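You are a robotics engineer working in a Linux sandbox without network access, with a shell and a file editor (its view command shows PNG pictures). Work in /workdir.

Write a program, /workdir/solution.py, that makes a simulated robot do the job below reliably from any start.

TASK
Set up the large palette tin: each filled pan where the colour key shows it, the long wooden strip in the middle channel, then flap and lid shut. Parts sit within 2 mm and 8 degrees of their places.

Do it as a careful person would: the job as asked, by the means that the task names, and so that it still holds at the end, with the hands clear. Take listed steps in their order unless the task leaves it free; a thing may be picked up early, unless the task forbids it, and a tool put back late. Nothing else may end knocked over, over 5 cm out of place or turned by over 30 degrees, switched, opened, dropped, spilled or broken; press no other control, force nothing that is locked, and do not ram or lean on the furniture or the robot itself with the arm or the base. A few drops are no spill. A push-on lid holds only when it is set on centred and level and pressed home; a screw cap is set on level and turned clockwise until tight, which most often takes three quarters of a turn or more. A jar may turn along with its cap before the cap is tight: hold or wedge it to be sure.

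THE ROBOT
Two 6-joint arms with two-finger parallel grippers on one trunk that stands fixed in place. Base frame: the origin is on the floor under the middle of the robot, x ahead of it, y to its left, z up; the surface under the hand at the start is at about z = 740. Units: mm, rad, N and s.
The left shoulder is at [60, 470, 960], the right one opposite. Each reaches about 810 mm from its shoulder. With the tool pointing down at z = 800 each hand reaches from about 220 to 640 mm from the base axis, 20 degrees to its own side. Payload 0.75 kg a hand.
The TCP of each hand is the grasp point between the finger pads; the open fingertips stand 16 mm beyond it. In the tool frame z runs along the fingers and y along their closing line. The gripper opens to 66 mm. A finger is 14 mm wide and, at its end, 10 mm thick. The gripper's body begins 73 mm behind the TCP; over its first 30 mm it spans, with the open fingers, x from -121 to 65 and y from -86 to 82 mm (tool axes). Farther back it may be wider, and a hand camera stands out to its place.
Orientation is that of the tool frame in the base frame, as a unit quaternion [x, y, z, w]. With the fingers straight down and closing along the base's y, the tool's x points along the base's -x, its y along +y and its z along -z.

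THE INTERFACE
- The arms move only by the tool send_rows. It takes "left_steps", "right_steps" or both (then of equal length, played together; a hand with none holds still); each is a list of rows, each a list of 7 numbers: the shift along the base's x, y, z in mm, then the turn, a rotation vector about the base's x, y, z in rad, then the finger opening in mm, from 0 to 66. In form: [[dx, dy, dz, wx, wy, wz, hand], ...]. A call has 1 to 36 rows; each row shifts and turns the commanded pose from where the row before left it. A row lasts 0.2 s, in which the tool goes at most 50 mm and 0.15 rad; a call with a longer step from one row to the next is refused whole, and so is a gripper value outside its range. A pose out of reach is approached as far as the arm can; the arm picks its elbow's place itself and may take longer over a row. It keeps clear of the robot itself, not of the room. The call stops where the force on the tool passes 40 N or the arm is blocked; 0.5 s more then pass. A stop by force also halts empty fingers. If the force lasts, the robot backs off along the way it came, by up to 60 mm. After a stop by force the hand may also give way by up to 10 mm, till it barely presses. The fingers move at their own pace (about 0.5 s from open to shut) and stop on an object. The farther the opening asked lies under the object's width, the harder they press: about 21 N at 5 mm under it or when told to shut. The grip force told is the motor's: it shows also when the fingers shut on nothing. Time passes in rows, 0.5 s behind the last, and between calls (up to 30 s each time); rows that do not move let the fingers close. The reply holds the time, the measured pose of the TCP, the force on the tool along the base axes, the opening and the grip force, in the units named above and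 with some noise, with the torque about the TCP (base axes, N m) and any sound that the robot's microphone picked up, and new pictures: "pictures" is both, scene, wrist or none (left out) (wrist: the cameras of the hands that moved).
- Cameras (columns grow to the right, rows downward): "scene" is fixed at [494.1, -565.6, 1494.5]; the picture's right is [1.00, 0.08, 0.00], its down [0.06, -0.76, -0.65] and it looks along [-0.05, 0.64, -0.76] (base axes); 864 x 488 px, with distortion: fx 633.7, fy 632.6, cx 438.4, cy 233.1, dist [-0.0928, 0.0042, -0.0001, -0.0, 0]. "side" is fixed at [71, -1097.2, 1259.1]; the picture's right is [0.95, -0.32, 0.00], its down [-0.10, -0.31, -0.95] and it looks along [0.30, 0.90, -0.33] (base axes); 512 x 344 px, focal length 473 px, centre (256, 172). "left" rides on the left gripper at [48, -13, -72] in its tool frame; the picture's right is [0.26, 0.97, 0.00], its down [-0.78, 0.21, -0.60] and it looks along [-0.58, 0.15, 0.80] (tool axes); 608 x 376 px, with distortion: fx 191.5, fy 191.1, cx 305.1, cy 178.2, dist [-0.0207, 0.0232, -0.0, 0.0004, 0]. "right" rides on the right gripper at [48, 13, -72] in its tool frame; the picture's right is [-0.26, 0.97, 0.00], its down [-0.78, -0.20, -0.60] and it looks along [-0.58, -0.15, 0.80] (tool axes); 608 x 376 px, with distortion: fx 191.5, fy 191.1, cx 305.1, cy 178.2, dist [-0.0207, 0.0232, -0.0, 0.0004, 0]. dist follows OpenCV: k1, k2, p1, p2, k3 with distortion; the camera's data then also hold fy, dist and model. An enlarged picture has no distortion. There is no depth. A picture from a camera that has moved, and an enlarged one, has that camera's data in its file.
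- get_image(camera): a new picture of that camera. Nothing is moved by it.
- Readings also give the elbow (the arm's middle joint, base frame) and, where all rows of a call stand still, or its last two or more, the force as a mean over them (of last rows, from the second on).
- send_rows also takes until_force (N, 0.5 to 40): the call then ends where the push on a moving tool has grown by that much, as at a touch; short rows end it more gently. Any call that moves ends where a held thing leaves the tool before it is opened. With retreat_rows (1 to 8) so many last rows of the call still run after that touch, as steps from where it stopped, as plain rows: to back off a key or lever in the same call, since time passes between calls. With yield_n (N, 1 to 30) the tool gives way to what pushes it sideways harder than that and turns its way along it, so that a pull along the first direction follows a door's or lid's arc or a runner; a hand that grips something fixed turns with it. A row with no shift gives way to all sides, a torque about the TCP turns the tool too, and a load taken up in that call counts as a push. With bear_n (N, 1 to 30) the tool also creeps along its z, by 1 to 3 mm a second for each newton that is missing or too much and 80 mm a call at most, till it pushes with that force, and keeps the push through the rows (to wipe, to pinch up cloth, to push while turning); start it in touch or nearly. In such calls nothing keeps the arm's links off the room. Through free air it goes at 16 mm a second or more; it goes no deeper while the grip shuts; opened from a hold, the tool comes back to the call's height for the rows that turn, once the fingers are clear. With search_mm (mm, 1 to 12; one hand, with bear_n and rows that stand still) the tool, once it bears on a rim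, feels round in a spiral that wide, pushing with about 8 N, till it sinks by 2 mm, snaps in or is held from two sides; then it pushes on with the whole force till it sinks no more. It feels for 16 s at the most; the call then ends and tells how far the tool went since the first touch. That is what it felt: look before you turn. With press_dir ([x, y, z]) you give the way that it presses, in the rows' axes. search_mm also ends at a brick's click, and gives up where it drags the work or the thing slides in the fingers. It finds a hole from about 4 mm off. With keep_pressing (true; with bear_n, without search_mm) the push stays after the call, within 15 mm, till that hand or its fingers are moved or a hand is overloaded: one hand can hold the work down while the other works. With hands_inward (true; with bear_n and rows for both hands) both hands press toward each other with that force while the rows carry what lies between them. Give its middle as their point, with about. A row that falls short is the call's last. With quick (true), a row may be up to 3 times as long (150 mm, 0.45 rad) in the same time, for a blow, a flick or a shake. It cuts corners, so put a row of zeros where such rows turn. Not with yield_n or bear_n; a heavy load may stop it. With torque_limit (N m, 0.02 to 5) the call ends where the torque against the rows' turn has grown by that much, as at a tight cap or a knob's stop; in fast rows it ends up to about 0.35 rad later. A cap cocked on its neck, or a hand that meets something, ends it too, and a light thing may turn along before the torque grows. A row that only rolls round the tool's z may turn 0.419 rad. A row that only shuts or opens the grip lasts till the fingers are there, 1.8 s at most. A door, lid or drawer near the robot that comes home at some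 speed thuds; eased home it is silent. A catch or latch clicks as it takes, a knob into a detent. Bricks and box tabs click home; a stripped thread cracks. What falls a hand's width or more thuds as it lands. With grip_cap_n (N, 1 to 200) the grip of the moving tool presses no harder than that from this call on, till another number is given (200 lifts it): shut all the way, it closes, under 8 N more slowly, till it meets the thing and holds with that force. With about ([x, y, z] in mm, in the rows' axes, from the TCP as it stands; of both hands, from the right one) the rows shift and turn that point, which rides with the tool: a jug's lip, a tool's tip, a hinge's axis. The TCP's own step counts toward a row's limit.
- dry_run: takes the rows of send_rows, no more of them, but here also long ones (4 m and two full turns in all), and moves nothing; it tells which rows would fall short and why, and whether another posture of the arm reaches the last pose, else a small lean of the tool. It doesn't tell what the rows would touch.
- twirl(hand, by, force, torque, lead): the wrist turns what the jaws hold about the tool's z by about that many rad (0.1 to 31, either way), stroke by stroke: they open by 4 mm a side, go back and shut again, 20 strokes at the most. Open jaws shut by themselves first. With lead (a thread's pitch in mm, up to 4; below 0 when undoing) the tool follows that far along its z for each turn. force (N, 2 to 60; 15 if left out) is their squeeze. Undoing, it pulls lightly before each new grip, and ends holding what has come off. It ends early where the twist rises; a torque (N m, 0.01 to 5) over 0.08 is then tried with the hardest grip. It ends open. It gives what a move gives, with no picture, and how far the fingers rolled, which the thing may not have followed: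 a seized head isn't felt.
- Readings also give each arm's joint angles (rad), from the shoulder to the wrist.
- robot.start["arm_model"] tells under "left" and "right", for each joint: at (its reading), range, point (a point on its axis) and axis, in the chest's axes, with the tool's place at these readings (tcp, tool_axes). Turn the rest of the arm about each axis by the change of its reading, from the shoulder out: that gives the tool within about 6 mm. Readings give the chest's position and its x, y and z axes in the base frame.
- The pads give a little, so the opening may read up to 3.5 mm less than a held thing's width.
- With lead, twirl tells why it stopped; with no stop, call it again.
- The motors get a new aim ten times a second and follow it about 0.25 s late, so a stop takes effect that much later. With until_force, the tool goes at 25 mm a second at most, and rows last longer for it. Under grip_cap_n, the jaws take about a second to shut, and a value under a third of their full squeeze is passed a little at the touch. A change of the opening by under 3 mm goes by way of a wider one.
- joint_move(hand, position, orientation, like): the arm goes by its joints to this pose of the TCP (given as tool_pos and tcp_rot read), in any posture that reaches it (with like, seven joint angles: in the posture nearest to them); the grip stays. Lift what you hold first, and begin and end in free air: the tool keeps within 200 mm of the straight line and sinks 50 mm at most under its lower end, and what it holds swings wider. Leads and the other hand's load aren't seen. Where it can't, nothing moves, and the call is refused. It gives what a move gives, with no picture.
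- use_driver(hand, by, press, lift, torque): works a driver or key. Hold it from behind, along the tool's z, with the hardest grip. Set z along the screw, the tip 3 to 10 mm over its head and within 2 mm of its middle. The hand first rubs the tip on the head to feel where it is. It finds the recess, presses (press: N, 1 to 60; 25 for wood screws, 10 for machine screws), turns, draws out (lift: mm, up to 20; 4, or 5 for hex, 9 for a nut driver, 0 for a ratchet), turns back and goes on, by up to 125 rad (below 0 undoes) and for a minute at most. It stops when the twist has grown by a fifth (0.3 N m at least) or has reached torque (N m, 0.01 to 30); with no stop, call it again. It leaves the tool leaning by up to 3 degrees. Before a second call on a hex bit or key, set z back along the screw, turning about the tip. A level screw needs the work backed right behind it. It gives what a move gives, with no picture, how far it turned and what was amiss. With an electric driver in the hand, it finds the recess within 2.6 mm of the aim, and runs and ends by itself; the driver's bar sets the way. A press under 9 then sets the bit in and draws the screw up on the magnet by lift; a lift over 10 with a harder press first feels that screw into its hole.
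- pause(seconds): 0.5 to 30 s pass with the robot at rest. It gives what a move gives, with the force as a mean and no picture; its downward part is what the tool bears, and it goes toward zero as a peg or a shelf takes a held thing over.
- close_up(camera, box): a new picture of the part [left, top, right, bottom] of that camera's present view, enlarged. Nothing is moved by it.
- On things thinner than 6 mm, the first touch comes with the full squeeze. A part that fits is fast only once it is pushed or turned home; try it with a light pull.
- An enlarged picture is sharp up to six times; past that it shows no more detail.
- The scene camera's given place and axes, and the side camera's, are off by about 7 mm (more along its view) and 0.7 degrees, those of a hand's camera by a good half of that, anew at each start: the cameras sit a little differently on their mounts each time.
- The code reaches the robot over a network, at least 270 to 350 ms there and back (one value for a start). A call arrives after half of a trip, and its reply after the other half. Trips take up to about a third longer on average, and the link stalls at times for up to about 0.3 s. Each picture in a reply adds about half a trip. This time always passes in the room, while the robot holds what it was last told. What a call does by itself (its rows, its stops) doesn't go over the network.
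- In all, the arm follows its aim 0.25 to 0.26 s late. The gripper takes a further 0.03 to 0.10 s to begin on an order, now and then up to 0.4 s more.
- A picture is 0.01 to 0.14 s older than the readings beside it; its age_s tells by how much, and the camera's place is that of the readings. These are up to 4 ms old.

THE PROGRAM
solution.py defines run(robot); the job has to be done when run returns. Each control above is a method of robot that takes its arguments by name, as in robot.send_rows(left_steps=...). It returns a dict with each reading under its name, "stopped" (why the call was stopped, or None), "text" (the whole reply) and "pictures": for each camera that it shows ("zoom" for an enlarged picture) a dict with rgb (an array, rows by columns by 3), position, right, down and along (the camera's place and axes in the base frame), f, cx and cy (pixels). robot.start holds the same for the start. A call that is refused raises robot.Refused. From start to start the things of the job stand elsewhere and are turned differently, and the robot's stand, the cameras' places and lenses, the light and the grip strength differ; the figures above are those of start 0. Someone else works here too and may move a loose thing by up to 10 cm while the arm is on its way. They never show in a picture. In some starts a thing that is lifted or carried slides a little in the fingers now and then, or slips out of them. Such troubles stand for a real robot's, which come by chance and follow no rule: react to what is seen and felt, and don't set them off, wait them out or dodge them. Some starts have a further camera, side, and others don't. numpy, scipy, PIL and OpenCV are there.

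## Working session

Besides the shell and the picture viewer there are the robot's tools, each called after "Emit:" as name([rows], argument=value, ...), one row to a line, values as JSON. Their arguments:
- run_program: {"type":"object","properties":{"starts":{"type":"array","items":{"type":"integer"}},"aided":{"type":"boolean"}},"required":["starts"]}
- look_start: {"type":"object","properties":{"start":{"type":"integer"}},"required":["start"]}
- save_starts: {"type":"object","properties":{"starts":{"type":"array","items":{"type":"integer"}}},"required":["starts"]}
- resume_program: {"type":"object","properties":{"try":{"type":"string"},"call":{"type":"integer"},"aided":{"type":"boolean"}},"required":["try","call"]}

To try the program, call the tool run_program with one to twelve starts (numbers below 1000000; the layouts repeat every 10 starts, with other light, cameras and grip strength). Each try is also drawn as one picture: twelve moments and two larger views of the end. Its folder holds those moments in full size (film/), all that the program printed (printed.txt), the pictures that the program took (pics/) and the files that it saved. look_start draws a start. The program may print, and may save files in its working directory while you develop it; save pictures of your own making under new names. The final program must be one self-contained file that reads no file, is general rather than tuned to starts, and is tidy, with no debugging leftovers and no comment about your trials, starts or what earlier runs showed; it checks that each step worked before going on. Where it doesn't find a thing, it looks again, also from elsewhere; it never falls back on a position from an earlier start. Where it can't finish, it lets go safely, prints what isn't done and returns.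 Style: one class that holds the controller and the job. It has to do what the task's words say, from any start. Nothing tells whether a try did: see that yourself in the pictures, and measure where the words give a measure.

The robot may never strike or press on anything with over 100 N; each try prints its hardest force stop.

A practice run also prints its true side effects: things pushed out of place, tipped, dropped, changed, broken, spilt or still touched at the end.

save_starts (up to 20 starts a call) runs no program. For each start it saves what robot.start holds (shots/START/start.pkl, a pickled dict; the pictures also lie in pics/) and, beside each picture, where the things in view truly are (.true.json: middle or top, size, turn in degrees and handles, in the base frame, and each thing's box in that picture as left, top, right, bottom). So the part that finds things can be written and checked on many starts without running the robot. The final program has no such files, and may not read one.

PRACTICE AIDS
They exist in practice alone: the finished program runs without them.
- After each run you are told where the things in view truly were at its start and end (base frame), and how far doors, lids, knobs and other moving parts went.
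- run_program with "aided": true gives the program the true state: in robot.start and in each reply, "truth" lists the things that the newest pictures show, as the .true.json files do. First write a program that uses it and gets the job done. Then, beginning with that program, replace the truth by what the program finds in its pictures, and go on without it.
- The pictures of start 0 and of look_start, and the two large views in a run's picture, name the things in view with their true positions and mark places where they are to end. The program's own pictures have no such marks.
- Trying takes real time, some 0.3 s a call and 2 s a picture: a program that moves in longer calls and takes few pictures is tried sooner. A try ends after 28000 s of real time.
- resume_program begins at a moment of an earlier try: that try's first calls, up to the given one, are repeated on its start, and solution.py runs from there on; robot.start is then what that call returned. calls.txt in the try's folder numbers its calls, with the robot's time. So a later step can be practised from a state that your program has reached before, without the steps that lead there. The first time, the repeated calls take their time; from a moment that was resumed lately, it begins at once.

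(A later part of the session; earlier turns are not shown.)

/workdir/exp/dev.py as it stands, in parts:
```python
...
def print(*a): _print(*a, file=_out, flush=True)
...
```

Emit:
run_program(starts=[200,201,202,203,204,205,206,207,208,209,218,219])

```text
start 200: the program ran to its end; ended at 1720 s after 718 calls; force stops 0; side effects: none; picture: runs/037_start200/film.png
truly, at the start (base frame, mm): large palette tin middle [434.0, -51.0, 748.0], turned -89.0 degrees; filled pan middle [250.0, 48.0, 745.0], turned 48.0 degrees; filled pan middle [331.0, -127.0, 745.0], turned 157.0 degrees; filled pan middle [441.0, 114.0, 745.0], turned -149.0 degrees; filled pan middle [284.0, -80.0, 745.0], turned 42.0 degrees; filled pan middle [522.0, -162.0, 745.0], turned -85.0 degrees; filled pan middle [285.0, -204.0, 745.0], turned 85.0 degrees; filled pan middle [305.0, -4.0, 745.0], turned -85.0 degrees; filled pan middle [269.0, 125.0, 745.0], turned -70.0 degrees; filled pan middle [323.0, 79.0, 745.0], turned -160.0 degrees; filled pan middle [460.0, -169.0, 745.0], turned -65.0 degrees; filled pan middle [433.0, -227.0, 745.0], turned 94.0 degrees; filled pan middle [580.0, -189.0, 745.0], turned 66.0 degrees; filled pan middle [380.0, -179.0, 745.0], turned -61.0 degrees; filled pan middle [563.0, 106.0, 745.0], turned 106.0 degrees; long wooden strip middle [444.0, 67.0, 745.0], turned 3.0 degrees
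truly, at the end (base frame, mm): large palette tin middle [437.0, -45.0, 748.0], turned -91.0 degrees; filled pan middle [463.0, 20.0, 748.0], turned -91.0 degrees; filled pan middle [463.0, -23.0, 748.0], turned -91.0 degrees; filled pan middle [463.0, -45.0, 748.0], turned 89.0 degrees; filled pan middle [462.0, -67.0, 748.0], turned -90.0 degrees; filled pan middle [462.0, -88.0, 748.0], turned 89.0 degrees; filled pan middle [462.0, -110.0, 748.0], turned 89.0 degrees; filled pan middle [413.0, 20.0, 748.0], turned -90.0 degrees; filled pan middle [413.0, -1.0, 748.0], turned 89.0 degrees; filled pan middle [413.0, -23.0, 748.0], turned 89.0 degrees; filled pan middle [412.0, -44.0, 748.0], turned 89.0 degrees; filled pan middle [412.0, -66.0, 748.0], turned 89.0 degrees; filled pan middle [412.0, -87.0, 748.0], turned -91.0 degrees; filled pan middle [411.0, -109.0, 748.0], turned -91.0 degrees; long wooden strip middle [437.0, -44.0, 748.0], turned -91.0 degrees; thumb nut middle [295.0, -353.0, 746.0], turned -90.0 degrees

start 201: the program ran to its end; ended at 1627 s after 665 calls; force stops 0; side effects: none; picture: runs/037_start201/film.png
truly, at the start (base frame, mm): large palette tin middle [441.0, -44.0, 748.0], turned -92.0 degrees; filled pan middle [294.0, 110.0, 745.0], turned 21.0 degrees; filled pan middle [405.0, -226.0, 745.0], turned -54.0 degrees; filled pan middle [351.0, 126.0, 745.0], turned 15.0 degrees; filled pan middle [245.0, -230.0, 745.0], turned 121.0 degrees; filled pan middle [552.0, -144.0, 745.0], turned -86.0 degrees; filled pan middle [511.0, -221.0, 745.0], turned -52.0 degrees; filled pan middle [268.0, -1.0, 745.0], turned -105.0 degrees; filled pan middle [320.0, 36.0, 745.0], turned -84.0 degrees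; filled pan middle [305.0, -95.0, 745.0], turned 161.0 degrees; filled pan middle [390.0, -164.0, 745.0], turned -177.0 degrees; filled pan middle [520.0, 145.0, 745.0], turned 134.0 degrees; filled pan middle [338.0, -154.0, 745.0], turned 113.0 degrees; filled pan middle [452.0, 112.0, 745.0], turned 77.0 degrees; long wooden strip middle [490.0, 68.0, 745.0], turned -3.0 degrees; large tin flap middle [344.0, -41.0, 757.0], turned to 180.0 degrees (shut 0.0, open 180.0)
truly, at the end (base frame, mm): large palette tin middle [456.0, -30.0, 748.0], turned -90.0 degrees; filled pan middle [481.0, 35.0, 748.0], turned 90.0 degrees; filled pan middle [480.0, 13.0, 748.0], turned 90.0 degrees; filled pan middle [480.0, -8.0, 748.0], turned 90.0 degrees; filled pan middle [480.0, -30.0, 748.0], turned -90.0 degrees; filled pan middle [481.0, -52.0, 748.0], turned -90.0 degrees; filled pan middle [480.0, -73.0, 748.0], turned 90.0 degrees; filled pan middle [430.0, 35.0, 748.0], turned 90.0 degrees; filled pan middle [430.0, 13.0, 748.0], turned 90.0 degrees; filled pan middle [430.0, -8.0, 748.0], turned 90.0 degrees; filled pan middle [430.0, -30.0, 748.0], turned -90.0 degrees; filled pan middle [430.0, -52.0, 748.0], turned 90.0 degrees; filled pan middle [430.0, -73.0, 748.0], turned 90.0 degrees; filled pan middle [430.0, -95.0, 748.0], turned 90.0 degrees; long wooden strip middle [456.0, -30.0, 748.0], turned -90.0 degrees; thumb nut middle [295.0, -353.0, 746.0], turned -90.0 degrees
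truly, parts that move: large tin flap turns from 0 (shut) to 180 (open) degrees: 180 at the start, -0 to 180 on the way, -0 at the end; large tin lid turns from 0 (shut) to 180 (open) degrees: 180 at the start, 5.6 to 180 on the way, 5.6 at the end

start 202: the program ran to its end; ended at 1344 s after 582 calls; force stops 0; side effects: none; picture: runs/037_start202/film.png
truly, at the start (base frame, mm): large palette tin middle [424.0, -168.0, 748.0], turned -89.0 degrees; filled pan middle [344.0, -22.0, 745.0], turned 112.0 degrees; filled pan middle [370.0, -296.0, 745.0], turned -70.0 degrees; filled pan middle [277.0, 28.0, 745.0], turned 69.0 degrees; filled pan middle [303.0, -272.0, 745.0], turned -88.0 degrees; filled pan middle [459.0, -327.0, 745.0], turned -68.0 degrees; filled pan middle [570.0, -327.0, 745.0], turned 132.0 degrees; filled pan middle [247.0, -24.0, 745.0], turned -73.0 degrees; filled pan middle [391.0, 34.0, 745.0], turned 9.0 degrees; filled pan middle [591.0, -279.0, 745.0], turned 180.0 degrees; filled pan middle [310.0, -323.0, 745.0], turned -91.0 degrees; filled pan middle [259.0, -226.0, 745.0], turned 137.0 degrees; filled pan middle [475.0, 42.0, 745.0], turned -135.0 degrees; filled pan middle [540.0, -274.0, 745.0], turned 102.0 degrees; filled pan middle [586.0, 7.0, 745.0], turned 8.0 degrees; long wooden strip middle [495.0, -44.0, 745.0], turned 5.0 degrees
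truly, at the end (base frame, mm): large palette tin middle [426.0, -159.0, 748.0], turned -92.0 degrees; filled pan middle [453.0, -95.0, 748.0], turned 89.0 degrees; filled pan middle [453.0, -116.0, 748.0], turned -92.0 degrees; filled pan middle [452.0, -138.0, 748.0], turned 88.0 degrees; filled pan middle [451.0, -160.0, 748.0], turned -92.0 degrees; filled pan middle [450.0, -181.0, 748.0], turned -92.0 degrees; filled pan middle [450.0, -203.0, 748.0], turned 89.0 degrees; filled pan middle [449.0, -224.0, 748.0], turned 88.0 degrees; filled pan middle [403.0, -94.0, 748.0], turned 88.0 degrees; filled pan middle [403.0, -115.0, 748.0], turned 88.0 degrees; filled pan middle [402.0, -137.0, 748.0], turned -92.0 degrees; filled pan middle [401.0, -158.0, 748.0], turned 88.0 degrees; filled pan middle [400.0, -180.0, 748.0], turned -92.0 degrees; filled pan middle [400.0, -201.0, 748.0], turned 88.0 degrees; filled pan middle [399.0, -223.0, 748.0], turned -92.0 degrees; long wooden strip middle [426.0, -159.0, 748.0], turned -92.0 degrees

start 203: the program ran to its end; ended at 1483 s after 608 calls; force stops 0; side effects: none; picture: runs/037_start203/film.png
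truly, at the start (base frame, mm): large palette tin middle [450.0, -108.0, 748.0], turned -89.0 degrees; filled pan middle [351.0, 53.0, 745.0], turned 96.0 degrees; filled pan middle [476.0, 58.0, 745.0], turned 82.0 degrees; filled pan middle [331.0, -7.0, 745.0], turned -47.0 degrees; filled pan middle [460.0, -285.0, 745.0], turned -161.0 degrees; filled pan middle [561.0, -204.0, 745.0], turned -75.0 degrees; filled pan middle [423.0, -231.0, 745.0], turned 166.0 degrees; filled pan middle [605.0, 63.0, 745.0], turned -35.0 degrees; filled pan middle [304.0, 97.0, 745.0], turned -169.0 degrees; filled pan middle [418.0, 69.0, 745.0], turned 142.0 degrees; filled pan middle [512.0, -284.0, 745.0], turned 140.0 degrees; filled pan middle [351.0, -193.0, 745.0], turned -81.0 degrees; filled pan middle [626.0, -284.0, 745.0], turned 171.0 degrees; filled pan middle [565.0, -260.0, 745.0], turned 163.0 degrees; filled pan middle [542.0, 73.0, 745.0], turned -148.0 degrees; long wooden strip middle [555.0, 6.0, 745.0], turned -1.0 degrees
truly, at the end (base frame, mm): large palette tin middle [452.0, -108.0, 748.0], turned -91.0 degrees; filled pan middle [479.0, -44.0, 748.0], turned 88.0 degrees; filled pan middle [479.0, -66.0, 748.0], turned 89.0 degrees; filled pan middle [478.0, -88.0, 748.0], turned -91.0 degrees; filled pan middle [478.0, -109.0, 748.0], turned 88.0 degrees; filled pan middle [477.0, -130.0, 748.0], turned 89.0 degrees; filled pan middle [476.0, -152.0, 748.0], turned 89.0 degrees; filled pan middle [476.0, -173.0, 748.0], turned 88.0 degrees; filled pan middle [429.0, -43.0, 748.0], turned 88.0 degrees; filled pan middle [429.0, -65.0, 748.0], turned 89.0 degrees; filled pan middle [428.0, -86.0, 748.0], turned 88.0 degrees; filled pan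 middle [427.0, -108.0, 748.0], turned 88.0 degrees; filled pan middle [426.0, -129.0, 748.0], turned -91.0 degrees; filled pan middle [426.0, -151.0, 748.0], turned 88.0 degrees; filled pan middle [426.0, -172.0, 748.0], turned 87.0 degrees; long wooden strip middle [452.0, -109.0, 748.0], turned -92.0 degrees

start 204: the program ran to its end; ended at 1550 s after 633 calls; force stops 0; side effects: none; picture: runs/037_start204/film.png
truly, at the start (base frame, mm): large palette tin middle [420.0, -55.0, 748.0], turned -90.0 degrees; filled pan middle [270.0, 103.0, 745.0], turned 103.0 degrees; filled pan middle [385.0, -179.0, 745.0], turned -88.0 degrees; filled pan middle [430.0, 148.0, 745.0], turned 91.0 degrees; filled pan middle [269.0, -198.0, 745.0], turned -144.0 degrees; filled pan middle [514.0, -182.0, 745.0], turned -64.0 degrees; filled pan middle [447.0, -216.0, 745.0], turned 159.0 degrees; filled pan middle [287.0, -37.0, 745.0], turned -121.0 degrees; filled pan middle [488.0, 142.0, 745.0], turned 94.0 degrees; filled pan middle [587.0, -153.0, 745.0], turned -54.0 degrees; filled pan middle [573.0, -238.0, 745.0], turned -27.0 degrees; filled pan middle [333.0, -135.0, 745.0], turned 144.0 degrees; filled pan middle [306.0, -246.0, 745.0], turned 72.0 degrees; filled pan middle [243.0, -279.0, 745.0], turned 98.0 degrees; filled pan middle [602.0, -16.0, 745.0], turned -67.0 degrees; long wooden strip middle [516.0, 63.0, 745.0], turned 0.0 degrees
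truly, at the end (base frame, mm): large palette tin middle [424.0, -55.0, 748.0], turned -88.0 degrees; filled pan middle [447.0, 10.0, 748.0], turned -89.0 degrees; filled pan middle [448.0, -11.0, 748.0], turned 92.0 degrees; filled pan middle [449.0, -33.0, 748.0], turned 92.0 degrees; filled pan middle [450.0, -54.0, 748.0], turned 92.0 degrees; filled pan middle [450.0, -76.0, 748.0], turned 92.0 degrees; filled pan middle [451.0, -98.0, 748.0], turned 93.0 degrees; filled pan middle [452.0, -119.0, 748.0], turned 92.0 degrees; filled pan middle [397.0, 8.0, 748.0], turned 91.0 degrees; filled pan middle [398.0, -13.0, 748.0], turned -88.0 degrees; filled pan middle [399.0, -34.0, 748.0], turned -88.0 degrees; filled pan middle [400.0, -56.0, 748.0], turned 92.0 degrees; filled pan middle [400.0, -77.0, 748.0], turned -89.0 degrees; filled pan middle [401.0, -99.0, 748.0], turned 91.0 degrees; filled pan middle [402.0, -121.0, 748.0], turned -88.0 degrees; long wooden strip middle [425.0, -55.0, 748.0], turned -88.0 degrees

start 205: the program ran to its end; ended at 1486 s after 624 calls; force stops 0; side effects: none; picture: runs/037_start205/film.png
truly, at the start (base frame, mm): large palette tin middle [439.0, -4.0, 748.0], turned -95.0 degrees; filled pan middle [268.0, 122.0, 745.0], turned -175.0 degrees; filled pan middle [318.0, -127.0, 745.0], turned 146.0 degrees; filled pan middle [577.0, 174.0, 745.0], turned 156.0 degrees; filled pan middle [291.0, -12.0, 745.0], turned -171.0 degrees; filled pan middle [500.0, -137.0, 745.0], turned -106.0 degrees; filled pan middle [393.0, -182.0, 745.0], turned -23.0 degrees; filled pan middle [413.0, 176.0, 745.0], turned -67.0 degrees; filled pan middle [332.0, 196.0, 745.0], turned -144.0 degrees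; filled pan middle [327.0, 113.0, 745.0], turned 64.0 degrees; filled pan middle [498.0, -186.0, 745.0], turned 23.0 degrees; filled pan middle [425.0, -128.0, 745.0], turned -108.0 degrees; filled pan middle [449.0, -187.0, 745.0], turned 44.0 degrees; filled pan middle [585.0, -154.0, 745.0], turned -88.0 degrees; filled pan middle [464.0, 177.0, 745.0], turned -29.0 degrees; long wooden strip middle [491.0, 119.0, 745.0], turned -4.0 degrees
truly, at the end (base frame, mm): large palette tin middle [441.0, 1.0, 748.0], turned -97.0 degrees; filled pan middle [474.0, 62.0, 748.0], turned -97.0 degrees; filled pan middle [471.0, 40.0, 748.0], turned 83.0 degrees; filled pan middle [469.0, 19.0, 748.0], turned -97.0 degrees; filled pan middle [466.0, -3.0, 748.0], turned -97.0 degrees; filled pan middle [463.0, -24.0, 748.0], turned -97.0 degrees; filled pan middle [461.0, -45.0, 748.0], turned 83.0 degrees; filled pan middle [458.0, -67.0, 748.0], turned 83.0 degrees; filled pan middle [424.0, 68.0, 748.0], turned -97.0 degrees; filled pan middle [421.0, 46.0, 748.0], turned 83.0 degrees; filled pan middle [419.0, 25.0, 748.0], turned 83.0 degrees; filled pan middle [416.0, 3.0, 748.0], turned -97.0 degrees; filled pan middle [414.0, -18.0, 748.0], turned -97.0 degrees; filled pan middle [411.0, -40.0, 748.0], turned -97.0 degrees; filled pan middle [409.0, -61.0, 748.0], turned -97.0 degrees; long wooden strip middle [441.0, 1.0, 748.0], turned -97.0 degrees

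start 206: the program ran to its end; ended at 1545 s after 652 calls; force stops 0; side effects: none; picture: runs/037_start206/film.png
truly, at the start (base frame, mm): large palette tin middle [442.0, 56.0, 748.0], turned -95.0 degrees; filled pan middle [277.0, 28.0, 745.0], turned -87.0 degrees; filled pan middle [278.0, -75.0, 745.0], turned -13.0 degrees; filled pan middle [566.0, 208.0, 745.0], turned -47.0 degrees; filled pan middle [322.0, 142.0, 745.0], turned -12.0 degrees; filled pan middle [339.0, -20.0, 745.0], turned -119.0 degrees; filled pan middle [385.0, -75.0, 745.0], turned 21.0 degrees; filled pan middle [451.0, 228.0, 745.0], turned -34.0 degrees; filled pan middle [312.0, 220.0, 745.0], turned -101.0 degrees; filled pan middle [386.0, 229.0, 745.0], turned 47.0 degrees; filled pan middle [451.0, -101.0, 745.0], turned 121.0 degrees; filled pan middle [330.0, -125.0, 745.0], turned -117.0 degrees; filled pan middle [508.0, -105.0, 745.0], turned -161.0 degrees; filled pan middle [389.0, -143.0, 745.0], turned -63.0 degrees; filled pan middle [559.0, -71.0, 745.0], turned 62.0 degrees; long wooden strip middle [451.0, 171.0, 745.0], turned 2.0 degrees
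truly, at the end (base frame, mm): large palette tin middle [444.0, 63.0, 748.0], turned -96.0 degrees; filled pan middle [476.0, 125.0, 748.0], turned -95.0 degrees; filled pan middle [473.0, 104.0, 748.0], turned 84.0 degrees; filled pan middle [471.0, 82.0, 748.0], turned -96.0 degrees; filled pan middle [469.0, 61.0, 748.0], turned -96.0 degrees; filled pan middle [467.0, 39.0, 748.0], turned -96.0 degrees; filled pan middle [465.0, 18.0, 748.0], turned 84.0 degrees; filled pan middle [463.0, -4.0, 748.0], turned 84.0 degrees; filled pan middle [426.0, 130.0, 748.0], turned -95.0 degrees; filled pan middle [424.0, 108.0, 748.0], turned 84.0 degrees; filled pan middle [422.0, 87.0, 748.0], turned 84.0 degrees; filled pan middle [420.0, 66.0, 748.0], turned -96.0 degrees; filled pan middle [417.0, 44.0, 748.0], turned -96.0 degrees; filled pan middle [415.0, 23.0, 748.0], turned 84.0 degrees; filled pan middle [413.0, 1.0, 748.0], turned 84.0 degrees; long wooden strip middle [444.0, 63.0, 748.0], turned -96.0 degrees

start 207: the program ran to its end; ended at 1377 s after 572 calls; force stops 0; side effects: none; picture: runs/037_start207/film.png
truly, at the start (base frame, mm): large palette tin middle [420.0, -5.0, 748.0], turned -90.0 degrees; filled pan middle [263.0, 197.0, 745.0], turned -87.0 degrees; filled pan middle [573.0, -118.0, 745.0], turned 104.0 degrees; filled pan middle [332.0, 52.0, 745.0], turned -166.0 degrees; filled pan middle [292.0, -95.0, 745.0], turned 0.0 degrees; filled pan middle [405.0, -134.0, 745.0], turned -91.0 degrees; filled pan middle [386.0, 145.0, 745.0], turned 122.0 degrees; filled pan middle [261.0, 38.0, 745.0], turned 101.0 degrees; filled pan middle [313.0, 102.0, 745.0], turned 21.0 degrees; filled pan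 middle [554.0, 180.0, 745.0], turned 135.0 degrees; filled pan middle [494.0, -173.0, 745.0], turned -51.0 degrees; filled pan middle [288.0, -184.0, 745.0], turned -6.0 degrees; filled pan middle [514.0, -119.0, 745.0], turned -102.0 degrees; filled pan middle [339.0, -163.0, 745.0], turned 159.0 degrees; filled pan middle [281.0, 155.0, 745.0], turned 83.0 degrees; long wooden strip middle [493.0, 128.0, 745.0], turned 7.0 degrees
truly, at the end (base frame, mm): large palette tin middle [419.0, -5.0, 748.0], turned -90.0 degrees; filled pan middle [445.0, 59.0, 748.0], turned 90.0 degrees; filled pan middle [445.0, 38.0, 748.0], turned 90.0 degrees; filled pan middle [445.0, 16.0, 748.0], turned -90.0 degrees; filled pan middle [445.0, -6.0, 748.0], turned 90.0 degrees; filled pan middle [444.0, -27.0, 748.0], turned 90.0 degrees; filled pan middle [445.0, -49.0, 748.0], turned -90.0 degrees; filled pan middle [445.0, -70.0, 748.0], turned 89.0 degrees; filled pan middle [395.0, 59.0, 748.0], turned 90.0 degrees; filled pan middle [395.0, 38.0, 748.0], turned 90.0 degrees; filled pan middle [395.0, 16.0, 748.0], turned -90.0 degrees; filled pan middle [394.0, -5.0, 748.0], turned 90.0 degrees; filled pan middle [394.0, -27.0, 748.0], turned -90.0 degrees; filled pan middle [395.0, -48.0, 748.0], turned 90.0 degrees; filled pan middle [394.0, -70.0, 748.0], turned 89.0 degrees; long wooden strip middle [420.0, -5.0, 748.0], turned -90.0 degrees

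start 208: the program ran to its end; ended at 1789 s after 704 calls; force stops 0; side effects: none; picture: runs/037_start208/film.png
truly, at the start (base frame, mm): large palette tin middle [427.0, -39.0, 748.0], turned -177.0 degrees; filled pan middle [374.0, 121.0, 745.0], turned 163.0 degrees; filled pan middle [296.0, -251.0, 745.0], turned 2.0 degrees; filled pan middle [583.0, 12.0, 745.0], turned 82.0 degrees; filled pan middle [256.0, -191.0, 745.0], turned -131.0 degrees; filled pan middle [446.0, -208.0, 745.0], turned -77.0 degrees; filled pan middle [599.0, -69.0, 745.0], turned -96.0 degrees; filled pan middle [289.0, -38.0, 745.0], turned 91.0 degrees; filled pan middle [535.0, -154.0, 745.0], turned -124.0 degrees; filled pan middle [586.0, -169.0, 745.0], turned -66.0 degrees; filled pan middle [365.0, -228.0, 745.0], turned 36.0 degrees; filled pan middle [309.0, -134.0, 745.0], turned -123.0 degrees; filled pan middle [249.0, -129.0, 745.0], turned 169.0 degrees; filled pan middle [323.0, 125.0, 745.0], turned 58.0 degrees; long wooden strip middle [500.0, 89.0, 745.0], turned -23.0 degrees; large tin flap middle [422.0, 58.0, 757.0], turned to 180.0 degrees (shut 0.0, open 180.0)
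truly, at the end (base frame, mm): large palette tin middle [433.0, -39.0, 748.0], turned 179.0 degrees; filled pan middle [497.0, -65.0, 748.0], turned 179.0 degrees; filled pan middle [475.0, -64.0, 748.0], turned 179.0 degrees; filled pan middle [453.0, -64.0, 748.0], turned 179.0 degrees; filled pan middle [432.0, -64.0, 748.0], turned 179.0 degrees; filled pan middle [410.0, -64.0, 748.0], turned -1.0 degrees; filled pan middle [389.0, -63.0, 748.0], turned -1.0 degrees; filled pan middle [498.0, -15.0, 748.0], turned -1.0 degrees; filled pan middle [454.0, -14.0, 748.0], turned -1.0 degrees; filled pan middle [433.0, -14.0, 748.0], turned 179.0 degrees; filled pan middle [411.0, -13.0, 748.0], turned -1.0 degrees; filled pan middle [390.0, -13.0, 748.0], turned -1.0 degrees; filled pan middle [368.0, -12.0, 748.0], turned -1.0 degrees; long wooden strip middle [432.0, -39.0, 748.0], turned -1.0 degrees; thumb nut middle [295.0, -353.0, 746.0], turned -90.0 degrees; thumb nut middle [295.0, -409.0, 746.0], turned -90.0 degrees
truly, parts that move: large tin flap turns from 0 (shut) to 180 (open) degrees: 180 at the start, -0 to 180 on the way, -0 at the end; large tin lid turns from 0 (shut) to 180 (open) degrees: 179.4 at the start, -0 to 180 on the way, -0 at the end

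start 209: the program ran to its end; ended at 1476 s after 588 calls; force stops 0; side effects: none; picture: runs/037_start209/film.png
truly, at the start (base frame, mm): large palette tin middle [412.0, -52.0, 748.0], turned -91.0 degrees; filled pan middle [271.0, 55.0, 745.0], turned -98.0 degrees; filled pan middle [596.0, -188.0, 745.0], turned 167.0 degrees; filled pan middle [477.0, 142.0, 745.0], turned -92.0 degrees; filled pan middle [353.0, -199.0, 745.0], turned -68.0 degrees; filled pan middle [587.0, -19.0, 745.0], turned -1.0 degrees; filled pan middle [347.0, 157.0, 745.0], turned 88.0 degrees; filled pan middle [253.0, -8.0, 745.0], turned 35.0 degrees; filled pan middle [411.0, -198.0, 745.0], turned -86.0 degrees; filled pan middle [289.0, -169.0, 745.0], turned 158.0 degrees; filled pan middle [476.0, -183.0, 745.0], turned 20.0 degrees; filled pan middle [529.0, -178.0, 745.0], turned 89.0 degrees; filled pan middle [591.0, 121.0, 745.0], turned -59.0 degrees; long wooden strip middle [507.0, 70.0, 745.0], turned -3.0 degrees; thumb nut middle [295.0, -297.0, 746.0], turned -90.0 degrees; large tin flap middle [315.0, -50.0, 757.0], turned to 180.0 degrees (shut 0.0, open 180.0)
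truly, at the end (base frame, mm): large palette tin middle [417.0, -47.0, 748.0], turned -90.0 degrees; filled pan middle [442.0, 17.0, 748.0], turned 90.0 degrees; filled pan middle [442.0, -4.0, 748.0], turned -90.0 degrees; filled pan middle [442.0, -26.0, 748.0], turned -90.0 degrees; filled pan middle [442.0, -69.0, 748.0], turned -90.0 degrees; filled pan middle [441.0, -91.0, 748.0], turned 90.0 degrees; filled pan middle [441.0, -112.0, 748.0], turned 90.0 degrees; filled pan middle [391.0, -4.0, 748.0], turned -90.0 degrees; filled pan middle [392.0, -26.0, 748.0], turned -90.0 degrees; filled pan middle [391.0, -47.0, 748.0], turned 90.0 degrees; filled pan middle [392.0, -69.0, 748.0], turned -90.0 degrees; filled pan middle [392.0, -90.0, 748.0], turned 89.0 degrees; filled pan middle [391.0, -112.0, 748.0], turned -90.0 degrees; long wooden strip middle [417.0, -48.0, 748.0], turned -90.0 degrees; thumb nut middle [295.0, -353.0, 746.0], turned -90.0 degrees; thumb nut middle [295.0, -297.0, 746.0], turned -90.0 degrees
truly, parts that move: large tin flap turns from 0 (shut) to 180 (open) degrees: 180 at the start, -0 to 180 on the way, -0 at the end; large tin lid turns from 0 (shut) to 180 (open) degrees: 180 at the start, -0 to 180 on the way, -0 at the end

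start 218: the program ran to its end; ended at 1543 s after 618 calls; force stops 0; side effects: none; picture: runs/037_start218/film.png
truly, at the start (base frame, mm): large palette tin middle [427.0, -39.0, 748.0], turned -177.0 degrees; filled pan middle [374.0, 121.0, 745.0], turned 163.0 degrees; filled pan middle [296.0, -251.0, 745.0], turned 2.0 degrees; filled pan middle [583.0, 12.0, 745.0], turned 82.0 degrees; filled pan middle [256.0, -191.0, 745.0], turned -131.0 degrees; filled pan middle [446.0, -208.0, 745.0], turned -77.0 degrees; filled pan middle [599.0, -69.0, 745.0], turned -96.0 degrees; filled pan middle [359.0, 60.0, 745.0], turned 49.0 degrees; filled pan middle [289.0, -38.0, 745.0], turned 91.0 degrees; filled pan middle [535.0, -154.0, 745.0], turned -124.0 degrees; filled pan middle [586.0, -169.0, 745.0], turned -66.0 degrees; filled pan middle [365.0, -228.0, 745.0], turned 36.0 degrees; filled pan middle [309.0, -134.0, 745.0], turned -123.0 degrees; filled pan middle [249.0, -129.0, 745.0], turned 169.0 degrees; filled pan middle [323.0, 125.0, 745.0], turned 58.0 degrees; long wooden strip middle [500.0, 89.0, 745.0], turned -23.0 degrees
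truly, at the end (base frame, mm): large palette tin middle [435.0, -36.0, 748.0], turned 179.0 degrees; filled pan middle [499.0, -63.0, 748.0], turned 179.0 degrees; filled pan middle [478.0, -62.0, 748.0], turned 179.0 degrees; filled pan middle [456.0, -61.0, 748.0], turned 179.0 degrees; filled pan middle [435.0, -61.0, 748.0], turned 179.0 degrees; filled pan middle [413.0, -61.0, 748.0], turned -1.0 degrees; filled pan middle [391.0, -61.0, 748.0], turned -1.0 degrees; filled pan middle [370.0, -60.0, 748.0], turned -1.0 degrees; filled pan middle [500.0, -12.0, 748.0], turned -1.0 degrees; filled pan middle [479.0, -12.0, 748.0], turned -1.0 degrees; filled pan middle [457.0, -12.0, 748.0], turned -1.0 degrees; filled pan middle [436.0, -11.0, 748.0], turned 179.0 degrees; filled pan middle [414.0, -10.0, 748.0], turned -1.0 degrees; filled pan middle [393.0, -10.0, 748.0], turned -1.0 degrees; filled pan middle [371.0, -9.0, 748.0], turned -1.0 degrees; long wooden strip middle [435.0, -37.0, 748.0], turned -1.0 degrees

start 219: the program ran to its end; ended at 1508 s after 614 calls; force stops 0; side effects: none; picture: runs/037_start219/film.png
truly, at the start (base frame, mm): large palette tin middle [412.0, -53.0, 748.0], turned -91.0 degrees; filled pan middle [271.0, 55.0, 745.0], turned -98.0 degrees; filled pan middle [596.0, -188.0, 745.0], turned 167.0 degrees; filled pan middle [477.0, 142.0, 745.0], turned -92.0 degrees; filled pan middle [353.0, -200.0, 745.0], turned -68.0 degrees; filled pan middle [587.0, -19.0, 745.0], turned -1.0 degrees; filled pan middle [347.0, 157.0, 745.0], turned 88.0 degrees; filled pan middle [253.0, -8.0, 745.0], turned 35.0 degrees; filled pan middle [411.0, -198.0, 745.0], turned -86.0 degrees; filled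 pan middle [289.0, -169.0, 745.0], turned 158.0 degrees; filled pan middle [476.0, -183.0, 745.0], turned 20.0 degrees; filled pan middle [529.0, -178.0, 745.0], turned 89.0 degrees; filled pan middle [591.0, 120.0, 745.0], turned -59.0 degrees; long wooden strip middle [507.0, 70.0, 745.0], turned -3.0 degrees; large tin flap middle [315.0, -50.0, 757.0], turned to 180.0 degrees (shut 0.0, open 180.0); thumb nut middle [295.0, -297.0, 746.0], turned -90.0 degrees
truly, at the end (base frame, mm): large palette tin middle [417.0, -43.0, 748.0], turned -93.0 degrees; filled pan middle [444.0, 21.0, 748.0], turned -93.0 degrees; filled pan middle [444.0, -1.0, 748.0], turned -93.0 degrees; filled pan middle [443.0, -23.0, 748.0], turned -93.0 degrees; filled pan middle [441.0, -66.0, 748.0], turned -92.0 degrees; filled pan middle [440.0, -87.0, 748.0], turned 88.0 degrees; filled pan middle [438.0, -109.0, 748.0], turned 87.0 degrees; filled pan middle [394.0, 1.0, 748.0], turned -93.0 degrees; filled pan middle [392.0, -20.0, 748.0], turned -93.0 degrees; filled pan middle [392.0, -42.0, 748.0], turned 87.0 degrees; filled pan middle [390.0, -63.0, 748.0], turned -93.0 degrees; filled pan middle [390.0, -85.0, 748.0], turned 87.0 degrees; filled pan middle [389.0, -106.0, 748.0], turned -93.0 degrees; long wooden strip middle [417.0, -43.0, 748.0], turned -93.0 degrees; thumb nut middle [295.0, -353.0, 746.0], turned -90.0 degrees; thumb nut middle [295.0, -297.0, 746.0], turned -90.0 degrees
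truly, parts that move: large tin flap turns from 0 (shut) to 180 (open) degrees: 180 at the start, -0 to 180 on the way, -0 at the end; large tin lid turns from 0 (shut) to 180 (open) degrees: 180 at the start, -0 to 180 on the way, -0 at the end
```

```bash
cd /workdir; tail -32 runs/037_start201/dev.txt | cut -c1-220; for d in runs/037*; do echo "$d: $(grep -c 'heard: click' $d/dev.txt) clicks; $(grep -E 'Stopped|Not done|filled and shut' $d/dev.txt | tr '\n' ' ')"; done
```

```text
[1368s #567] MOVE strip [492.3  91.8 740. ] left w 15.0 lean -20 x 35 gap 27.0 c 1.9 seat
[1428s #590]   release [-0.1  0.8  9.4] [-0.  -0.2 -0.2]
[1442s #596]   locate strip True SEATED [(0.96, 355)]
[1457s #601] ALL_SIT True
[1457s #602]    shot []
[1481s #610] LEAF left c 0.1 {'side': 1, 'radius': 70, 'flip': 1, 'roll': 1, 'axis': [0.0, -0.69, -0.72], 'cost': 0.0, 'name': ('flap', True, 1, 70)} [  1.2 -15.4   1.2] 56.2 F 0.7
[1487s #611]    after 56.0 0.1
[1487s #612]    shot []
[1500s #616]   NEW STAND [457.7 -34.7   0.6] [ 0.9 -2.9]
[1500s #616]   see_leaf flap 85 (0.94, 273)
[1500s #617]    shot []
[1514s #621] LEAF right c 0.0 {'side': -1, 'radius': 70, 'flip': -1, 'roll': 1, 'axis': [0.0, 0.55, -0.84], 'cost': 0.0, 'name': ('flap', np.False_, -1, 70)} [ -0.1  29.4 -44.7] 55.9 F 0.0
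[1519s #622]    after 47.8 0.4
[1519s #623]    shot []
  ~ call 624 ['heard: thud']
[1530s #627]   see_leaf flap 180 (0.96, 283)
[1530s #628]    shot []
[1537s #630]   NEW STAND [458.5 -29.5   0.6] [0.8 4.9]
[1549s #635] LEAF right c 0.9 {'side': -1, 'radius': 80, 'heading': 0, 'first': 0.5, 'last': 1.3, 'lean': 0, 'cost': 0.8, 'name': ('lid', True, -1, 80)} [-1.3  0.  -1.4] 1.4 F 4.3
[1554s #636]    after 1.8 2.3
[1554s #637]    shot []
[1566s #641]   see_leaf lid 91 (1.0, 124)
[1566s #642]    shot []
[1578s #646] LEAF left c 0.0 {'side': 1, 'radius': 70, 'flip': 1, 'roll': 1, 'axis': [0.0, -0.55, -0.84], 'cost': 0.0, 'name': ('lid', np.False_, 1, 70)} [ -0.1 -27.1 -44.3] 56.0 F 0.1
[1584s #647]    after 63.5 0.1
[1584s #648]    shot []
  ~ call 649 ['heard: click']
[1590s #650]   press ('right', 2, 0.12) 4.0
[1615s #659]   tip [-19.7   5.4  26.3] [-9.6, -11.3, 12.0]
The tin is filled and shut.
[1626s #665]    shot []
[1626s #665] DONE
runs/037_start200: 1 clicks; The tin is filled and shut. 
runs/037_start201: 1 clicks; The tin is filled and shut. 
runs/037_start202: 1 clicks; The tin is filled and shut. 
runs/037_start203: 1 clicks; The tin is filled and shut. 
runs/037_start204: 1 clicks; The tin is filled and shut. 
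runs/037_start205: 1 clicks; The tin is filled and shut. 
runs/037_start206: 1 clicks; The tin is filled and shut. 
runs/037_start207: 1 clicks; The tin is filled and shut. 
runs/037_start208: 1 clicks; The tin is filled and shut. 
runs/037_start209: 1 clicks; The tin is filled and shut. 
runs/037_start218: 1 clicks; The tin is filled and shut. 
runs/037_start219: 1 clicks; The tin is filled and shut. 
```

```bash
cd /workdir; sed -n '644,670p' runs/037_start201/calls.txt | cut -c1-200; ls runs/037_start201/pics | tail -8; ls runs/037_start201/film; grep -h " tip " runs/03[4-7]*/dev.txt | awk '1' | tail -5; for d in runs/03[4-7]*; do echo "$d $(tail -8 $d/dev.txt | grep -E 'click|press|tip' | tr -s ' ' | tr '\n' ' ')"; done
```

```text
644 1575.2 s send_rows
645 1575.6 s close_up
646 1578.5 s send_rows
647 1583.6 s send_rows
648 1584.1 s close_up
649 1587.4 s send_rows
650 1590.0 s send_rows
651 1594.8 s send_rows
652 1599.4 s send_rows
653 1601.9 s send_rows
654 1604.3 s send_rows
655 1606.8 s send_rows
656 1609.3 s send_rows
657 1611.7 s send_rows
658 1613.8 s send_rows
659 1615.2 s send_rows
660 1617.9 s send_rows
661 1619.3 s send_rows
662 1623.8 s send_rows
663 1625.1 s send_rows
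664 1626.3 s send_rows
665 1626.7 s close_up
703_zoom.json
703_zoom.png
707_zoom.json
707_zoom.png
710_zoom.json
710_zoom.png
727_zoom.json
727_zoom.png
00_0s.png
01_51s.png
02_92s.png
03_163s.png
04_245s.png
05_383s.png
06_536s.png
07_784s.png
08_924s.png
09_1149s.png
10_1343s.png
11_1627s.png
[1531s #612]   tip [-31.    8.5  27.9] [-5.3, -7.0, 5.7]
[196s #79]   tip [31.5 25.9 12.8] [-11.4, -8.9, 6.3]
[715s #308]   tip [175.2 -21.1  12.2] [10.3, 8.1, -0.7]
[1339s #549]   tip [ 1.7 -5.7 13.2] [9.3, 11.0, -3.5]
[1497s #608]   tip [-24.4  -0.2  25.2] [-8.0, -11.1, 6.8]
runs/034_start101  ~ call 552 ['heard: click'] [1333s #553] press ('right', 0, 0.12) 4.0 [1348s #558] tip [-16.8 0.8 26. ] [-2.3, -3.3, 9.8] 
runs/034_start102  ~ call 525 ['heard: click'] [1170s #526] press ('right', 0, 0) 4.0 [1179s #530] tip [-25.4 1.2 25.6] [-9.7, -7.7, 12.6] 
runs/034_start104  ~ call 953 ['heard: click'] [2345s #954] press ('right', 0, 0) 4.0 [2365s #961] tip [-24.6 0.7 25.1] [-8.1, -11.6, 9.0] 
runs/034_start106  ~ call 626 ['heard: click'] [1490s #627] press ('left', 0, 0) 4.0 [1499s #631] tip [-24.7 -0.2 25.6] [-6.7, 9.1, 8.8] 
runs/034_start108  ~ call 679 ['heard: click'] [1709s #680] press ('right', 6, 0.25) 4.0 [1719s #684] tip [-31.4 6.9 27.2] [2.6, 2.1, 10.9] 
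runs/034_start109  ~ call 561 ['heard: click'] [1363s #564] press ('right', 0, 0) 4.0 [1380s #570] tip [-22.9 0.6 25.3] [-4.2, -6.5, 7.7] 
runs/035_start120  ~ call 638 ['heard: click'] [1559s #639] press ('right', 0, 0) 4.0 [1569s #643] tip [-25. 0. 25.5] [-1.0, -1.6, 11.6] 
runs/035_start123  ~ call 601 ['heard: click'] [1465s #602] press ('right', 0, 0) 4.0 [1475s #606] tip [-25.6 0.6 25. ] [-1.4, -2.5, 10.1] 
runs/035_start124  ~ call 600 ['heard: click'] [1506s #601] press ('right', 0, 0) 4.0 [1521s #606] tip [-23.8 2.7 25.1] [-10.1, -11.3, 7.9] 
runs/035_start125  ~ call 629 ['heard: click'] [1523s #630] press ('right', 2, 0.25) 4.0 [1543s #637] tip [-18.1 6.7 26.9] [-0.4, -1.8, 7.8] 
runs/035_start127  ~ call 527 ['heard: click'] [1265s #528] press ('right', 2, 0.12) 4.0 [1289s #537] tip [-18.3 6.5 25.6] [2.2, 1.6, 9.3] 
runs/035_start128  ~ call 636 ['heard: click'] [1632s #639] press ('right', 4, 0.25) 4.0 [1645s #644] tip [-28.2 7.2 27. ] [3.8, 5.6, 9.9] 
runs/036_start131  ~ call 645 ['heard: click'] [1530s #646] press ('right', 0, 0.12) 4.0 [1549s #653] tip [-17.3 1.7 26. ] [-9.7, -9.8, 7.7] 
runs/036_start132  ~ call 534 ['heard: click'] [1206s #535] press ('right', 1, 0) 4.0 [1215s #539] tip [-23.3 0.7 25.9] [1.3, 0.4, 12.9] 
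runs/036_start136  ~ call 629 ['heard: click'] [1527s #630] press ('left', 0, 0) 4.0 [1540s #635] tip [-22.8 -2.3 25.5] [-8.9, 8.6, 4.6] 
runs/036_start138  ~ call 628 ['heard: click'] [1587s #629] press ('right', 6, 0.25) 4.0 [1600s #634] tip [-31.6 6.8 27.3] [-3.9, -4.1, 7.9] 
runs/036_start139 [1543s #612] press ('right', 1, 0) 8.0 [1552s #616] tip [-24.5 -0.8 15.1] [2.9, 3.6, -2.3] [1554s #617] press ('right', 1, 0) 12.0 [1563s #621] tip [-24.3 0.5 13.4] [0.5, 0.5, 8.2] 
runs/036_start148  ~ call 646 ['heard: click'] [1666s #647] press ('right', 5, 0.25) 4.0 [1679s #652] tip [-29.6 8.2 27.2] [-8.2, -12.1, 8.7] 
runs/037_start200  ~ call 707 ['heard: click'] [1699s #708] press ('right', 1, 0) 4.0 [1709s #712] tip [-22.7 6.4 25.6] [-1.4, -1.6, 4.4] 
runs/037_start201  ~ call 649 ['heard: click'] [1590s #650] press ('right', 2, 0.12) 4.0 [1615s #659] tip [-19.7 5.4 26.3] [-9.6, -11.3, 12.0] 
runs/037_start202  ~ call 571 ['heard: click'] [1324s #572] press ('right', 2, 0) 4.0 [1334s #576] tip [-24.5 0.5 25.9] [-8.8, -7.6, 10.8] 
runs/037_start203  ~ call 597 ['heard: click'] [1461s #598] press ('right', 3, 0) 4.0 [1472s #602] tip [-24.2 0.5 25.3] [-8.7, -9.5, 8.1] 
runs/037_start204  ~ call 622 ['heard: click'] [1528s #623] press ('right', 0, 0) 4.0 [1538s #627] tip [-24.5 2.5 25.7] [-4.9, -3.4, 7.4] 
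runs/037_start205  ~ call 612 ['heard: click'] [1462s #613] press ('left', 14, 0.12) 4.0 [1474s #618] tip [-18.8 -5.4 25.4] [-2.7, 5.2, 10.0] 
runs/037_start206  ~ call 640 ['heard: click'] [1522s #641] press ('left', 1, 0) 4.0 [1533s #646] tip [-23.7 1.6 25.5] [-4.9, 7.1, 9.5] 
runs/037_start207  ~ call 559 ['heard: click'] [1347s #560] press ('right', 1, 0.12) 4.0 [1365s #566] tip [-17.6 3.2 25.9] [-1.2, -1.9, 6.7] 
runs/037_start208  ~ call 693 ['heard: click'] [1765s #694] press ('right', 5, 0.25) 4.0 [1776s #698] tip [-29.7 9.4 27.2] [-9.0, -10.8, 7.0] 
runs/037_start209  ~ call 576 ['heard: click'] [1449s #577] press ('right', 0, 0) 4.0 [1464s #582] tip [-24.8 0.1 25.6] [-8.0, -10.5, 9.5] 
runs/037_start218  ~ call 606 ['heard: click'] [1518s #607] press ('right', 5, 0.25) 4.0 [1531s #612] tip [-31. 8.5 27.9] [-5.3, -7.0, 5.7] 
runs/037_start219  ~ call 600 ['heard: click'] [1481s #603] press ('right', 1, 0) 4.0 [1497s #608] tip [-24.4 -0.2 25.2] [-8.0, -11.1, 6.8] 
```

View /workdir/runs/037_start201/film.png

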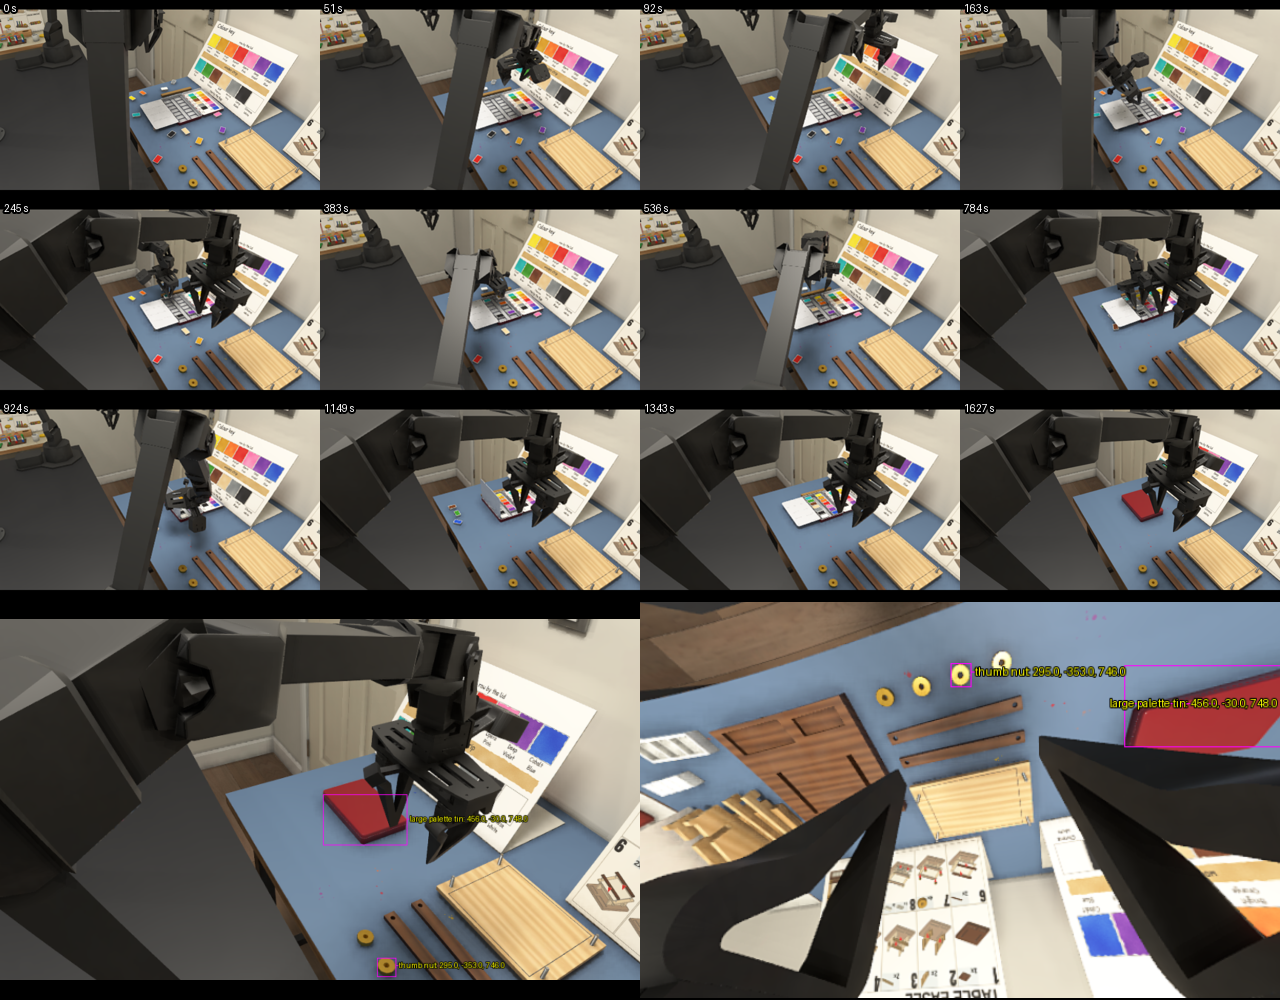

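```bash
cd /workdir; python3 - <<'EOF'
import cv2,numpy as np,json
ims=[cv2.imread(f'runs/037_start201/pics/{n}_zoom.png') for n in (710,727)]
print([i.shape for i in ims])
cv2.imwrite('my/m.png',np.hstack(ims))
EOF
ls runs/037_start201/pics | tail -12; cat runs/037_start201/pics/727_zoom.json | head -c 600
```

```text
[(486, 864, 3), (486, 864, 3)]
698_zoom.json
698_zoom.png
702_zoom.json
702_zoom.png
703_zoom.json
703_zoom.png
707_zoom.json
707_zoom.png
710_zoom.json
710_zoom.png
727_zoom.json
727_zoom.png
{"position": [33.3, -638.8, 1309.6], "right": [0.8846, -0.4663, 0.0], "down": [-0.2617, -0.4964, -0.8277], "along": [0.386, 0.7322, -0.5612], "f": 1030.6, "cx": 429.1, "cy": 248.5, "age_s": 0.072}
```

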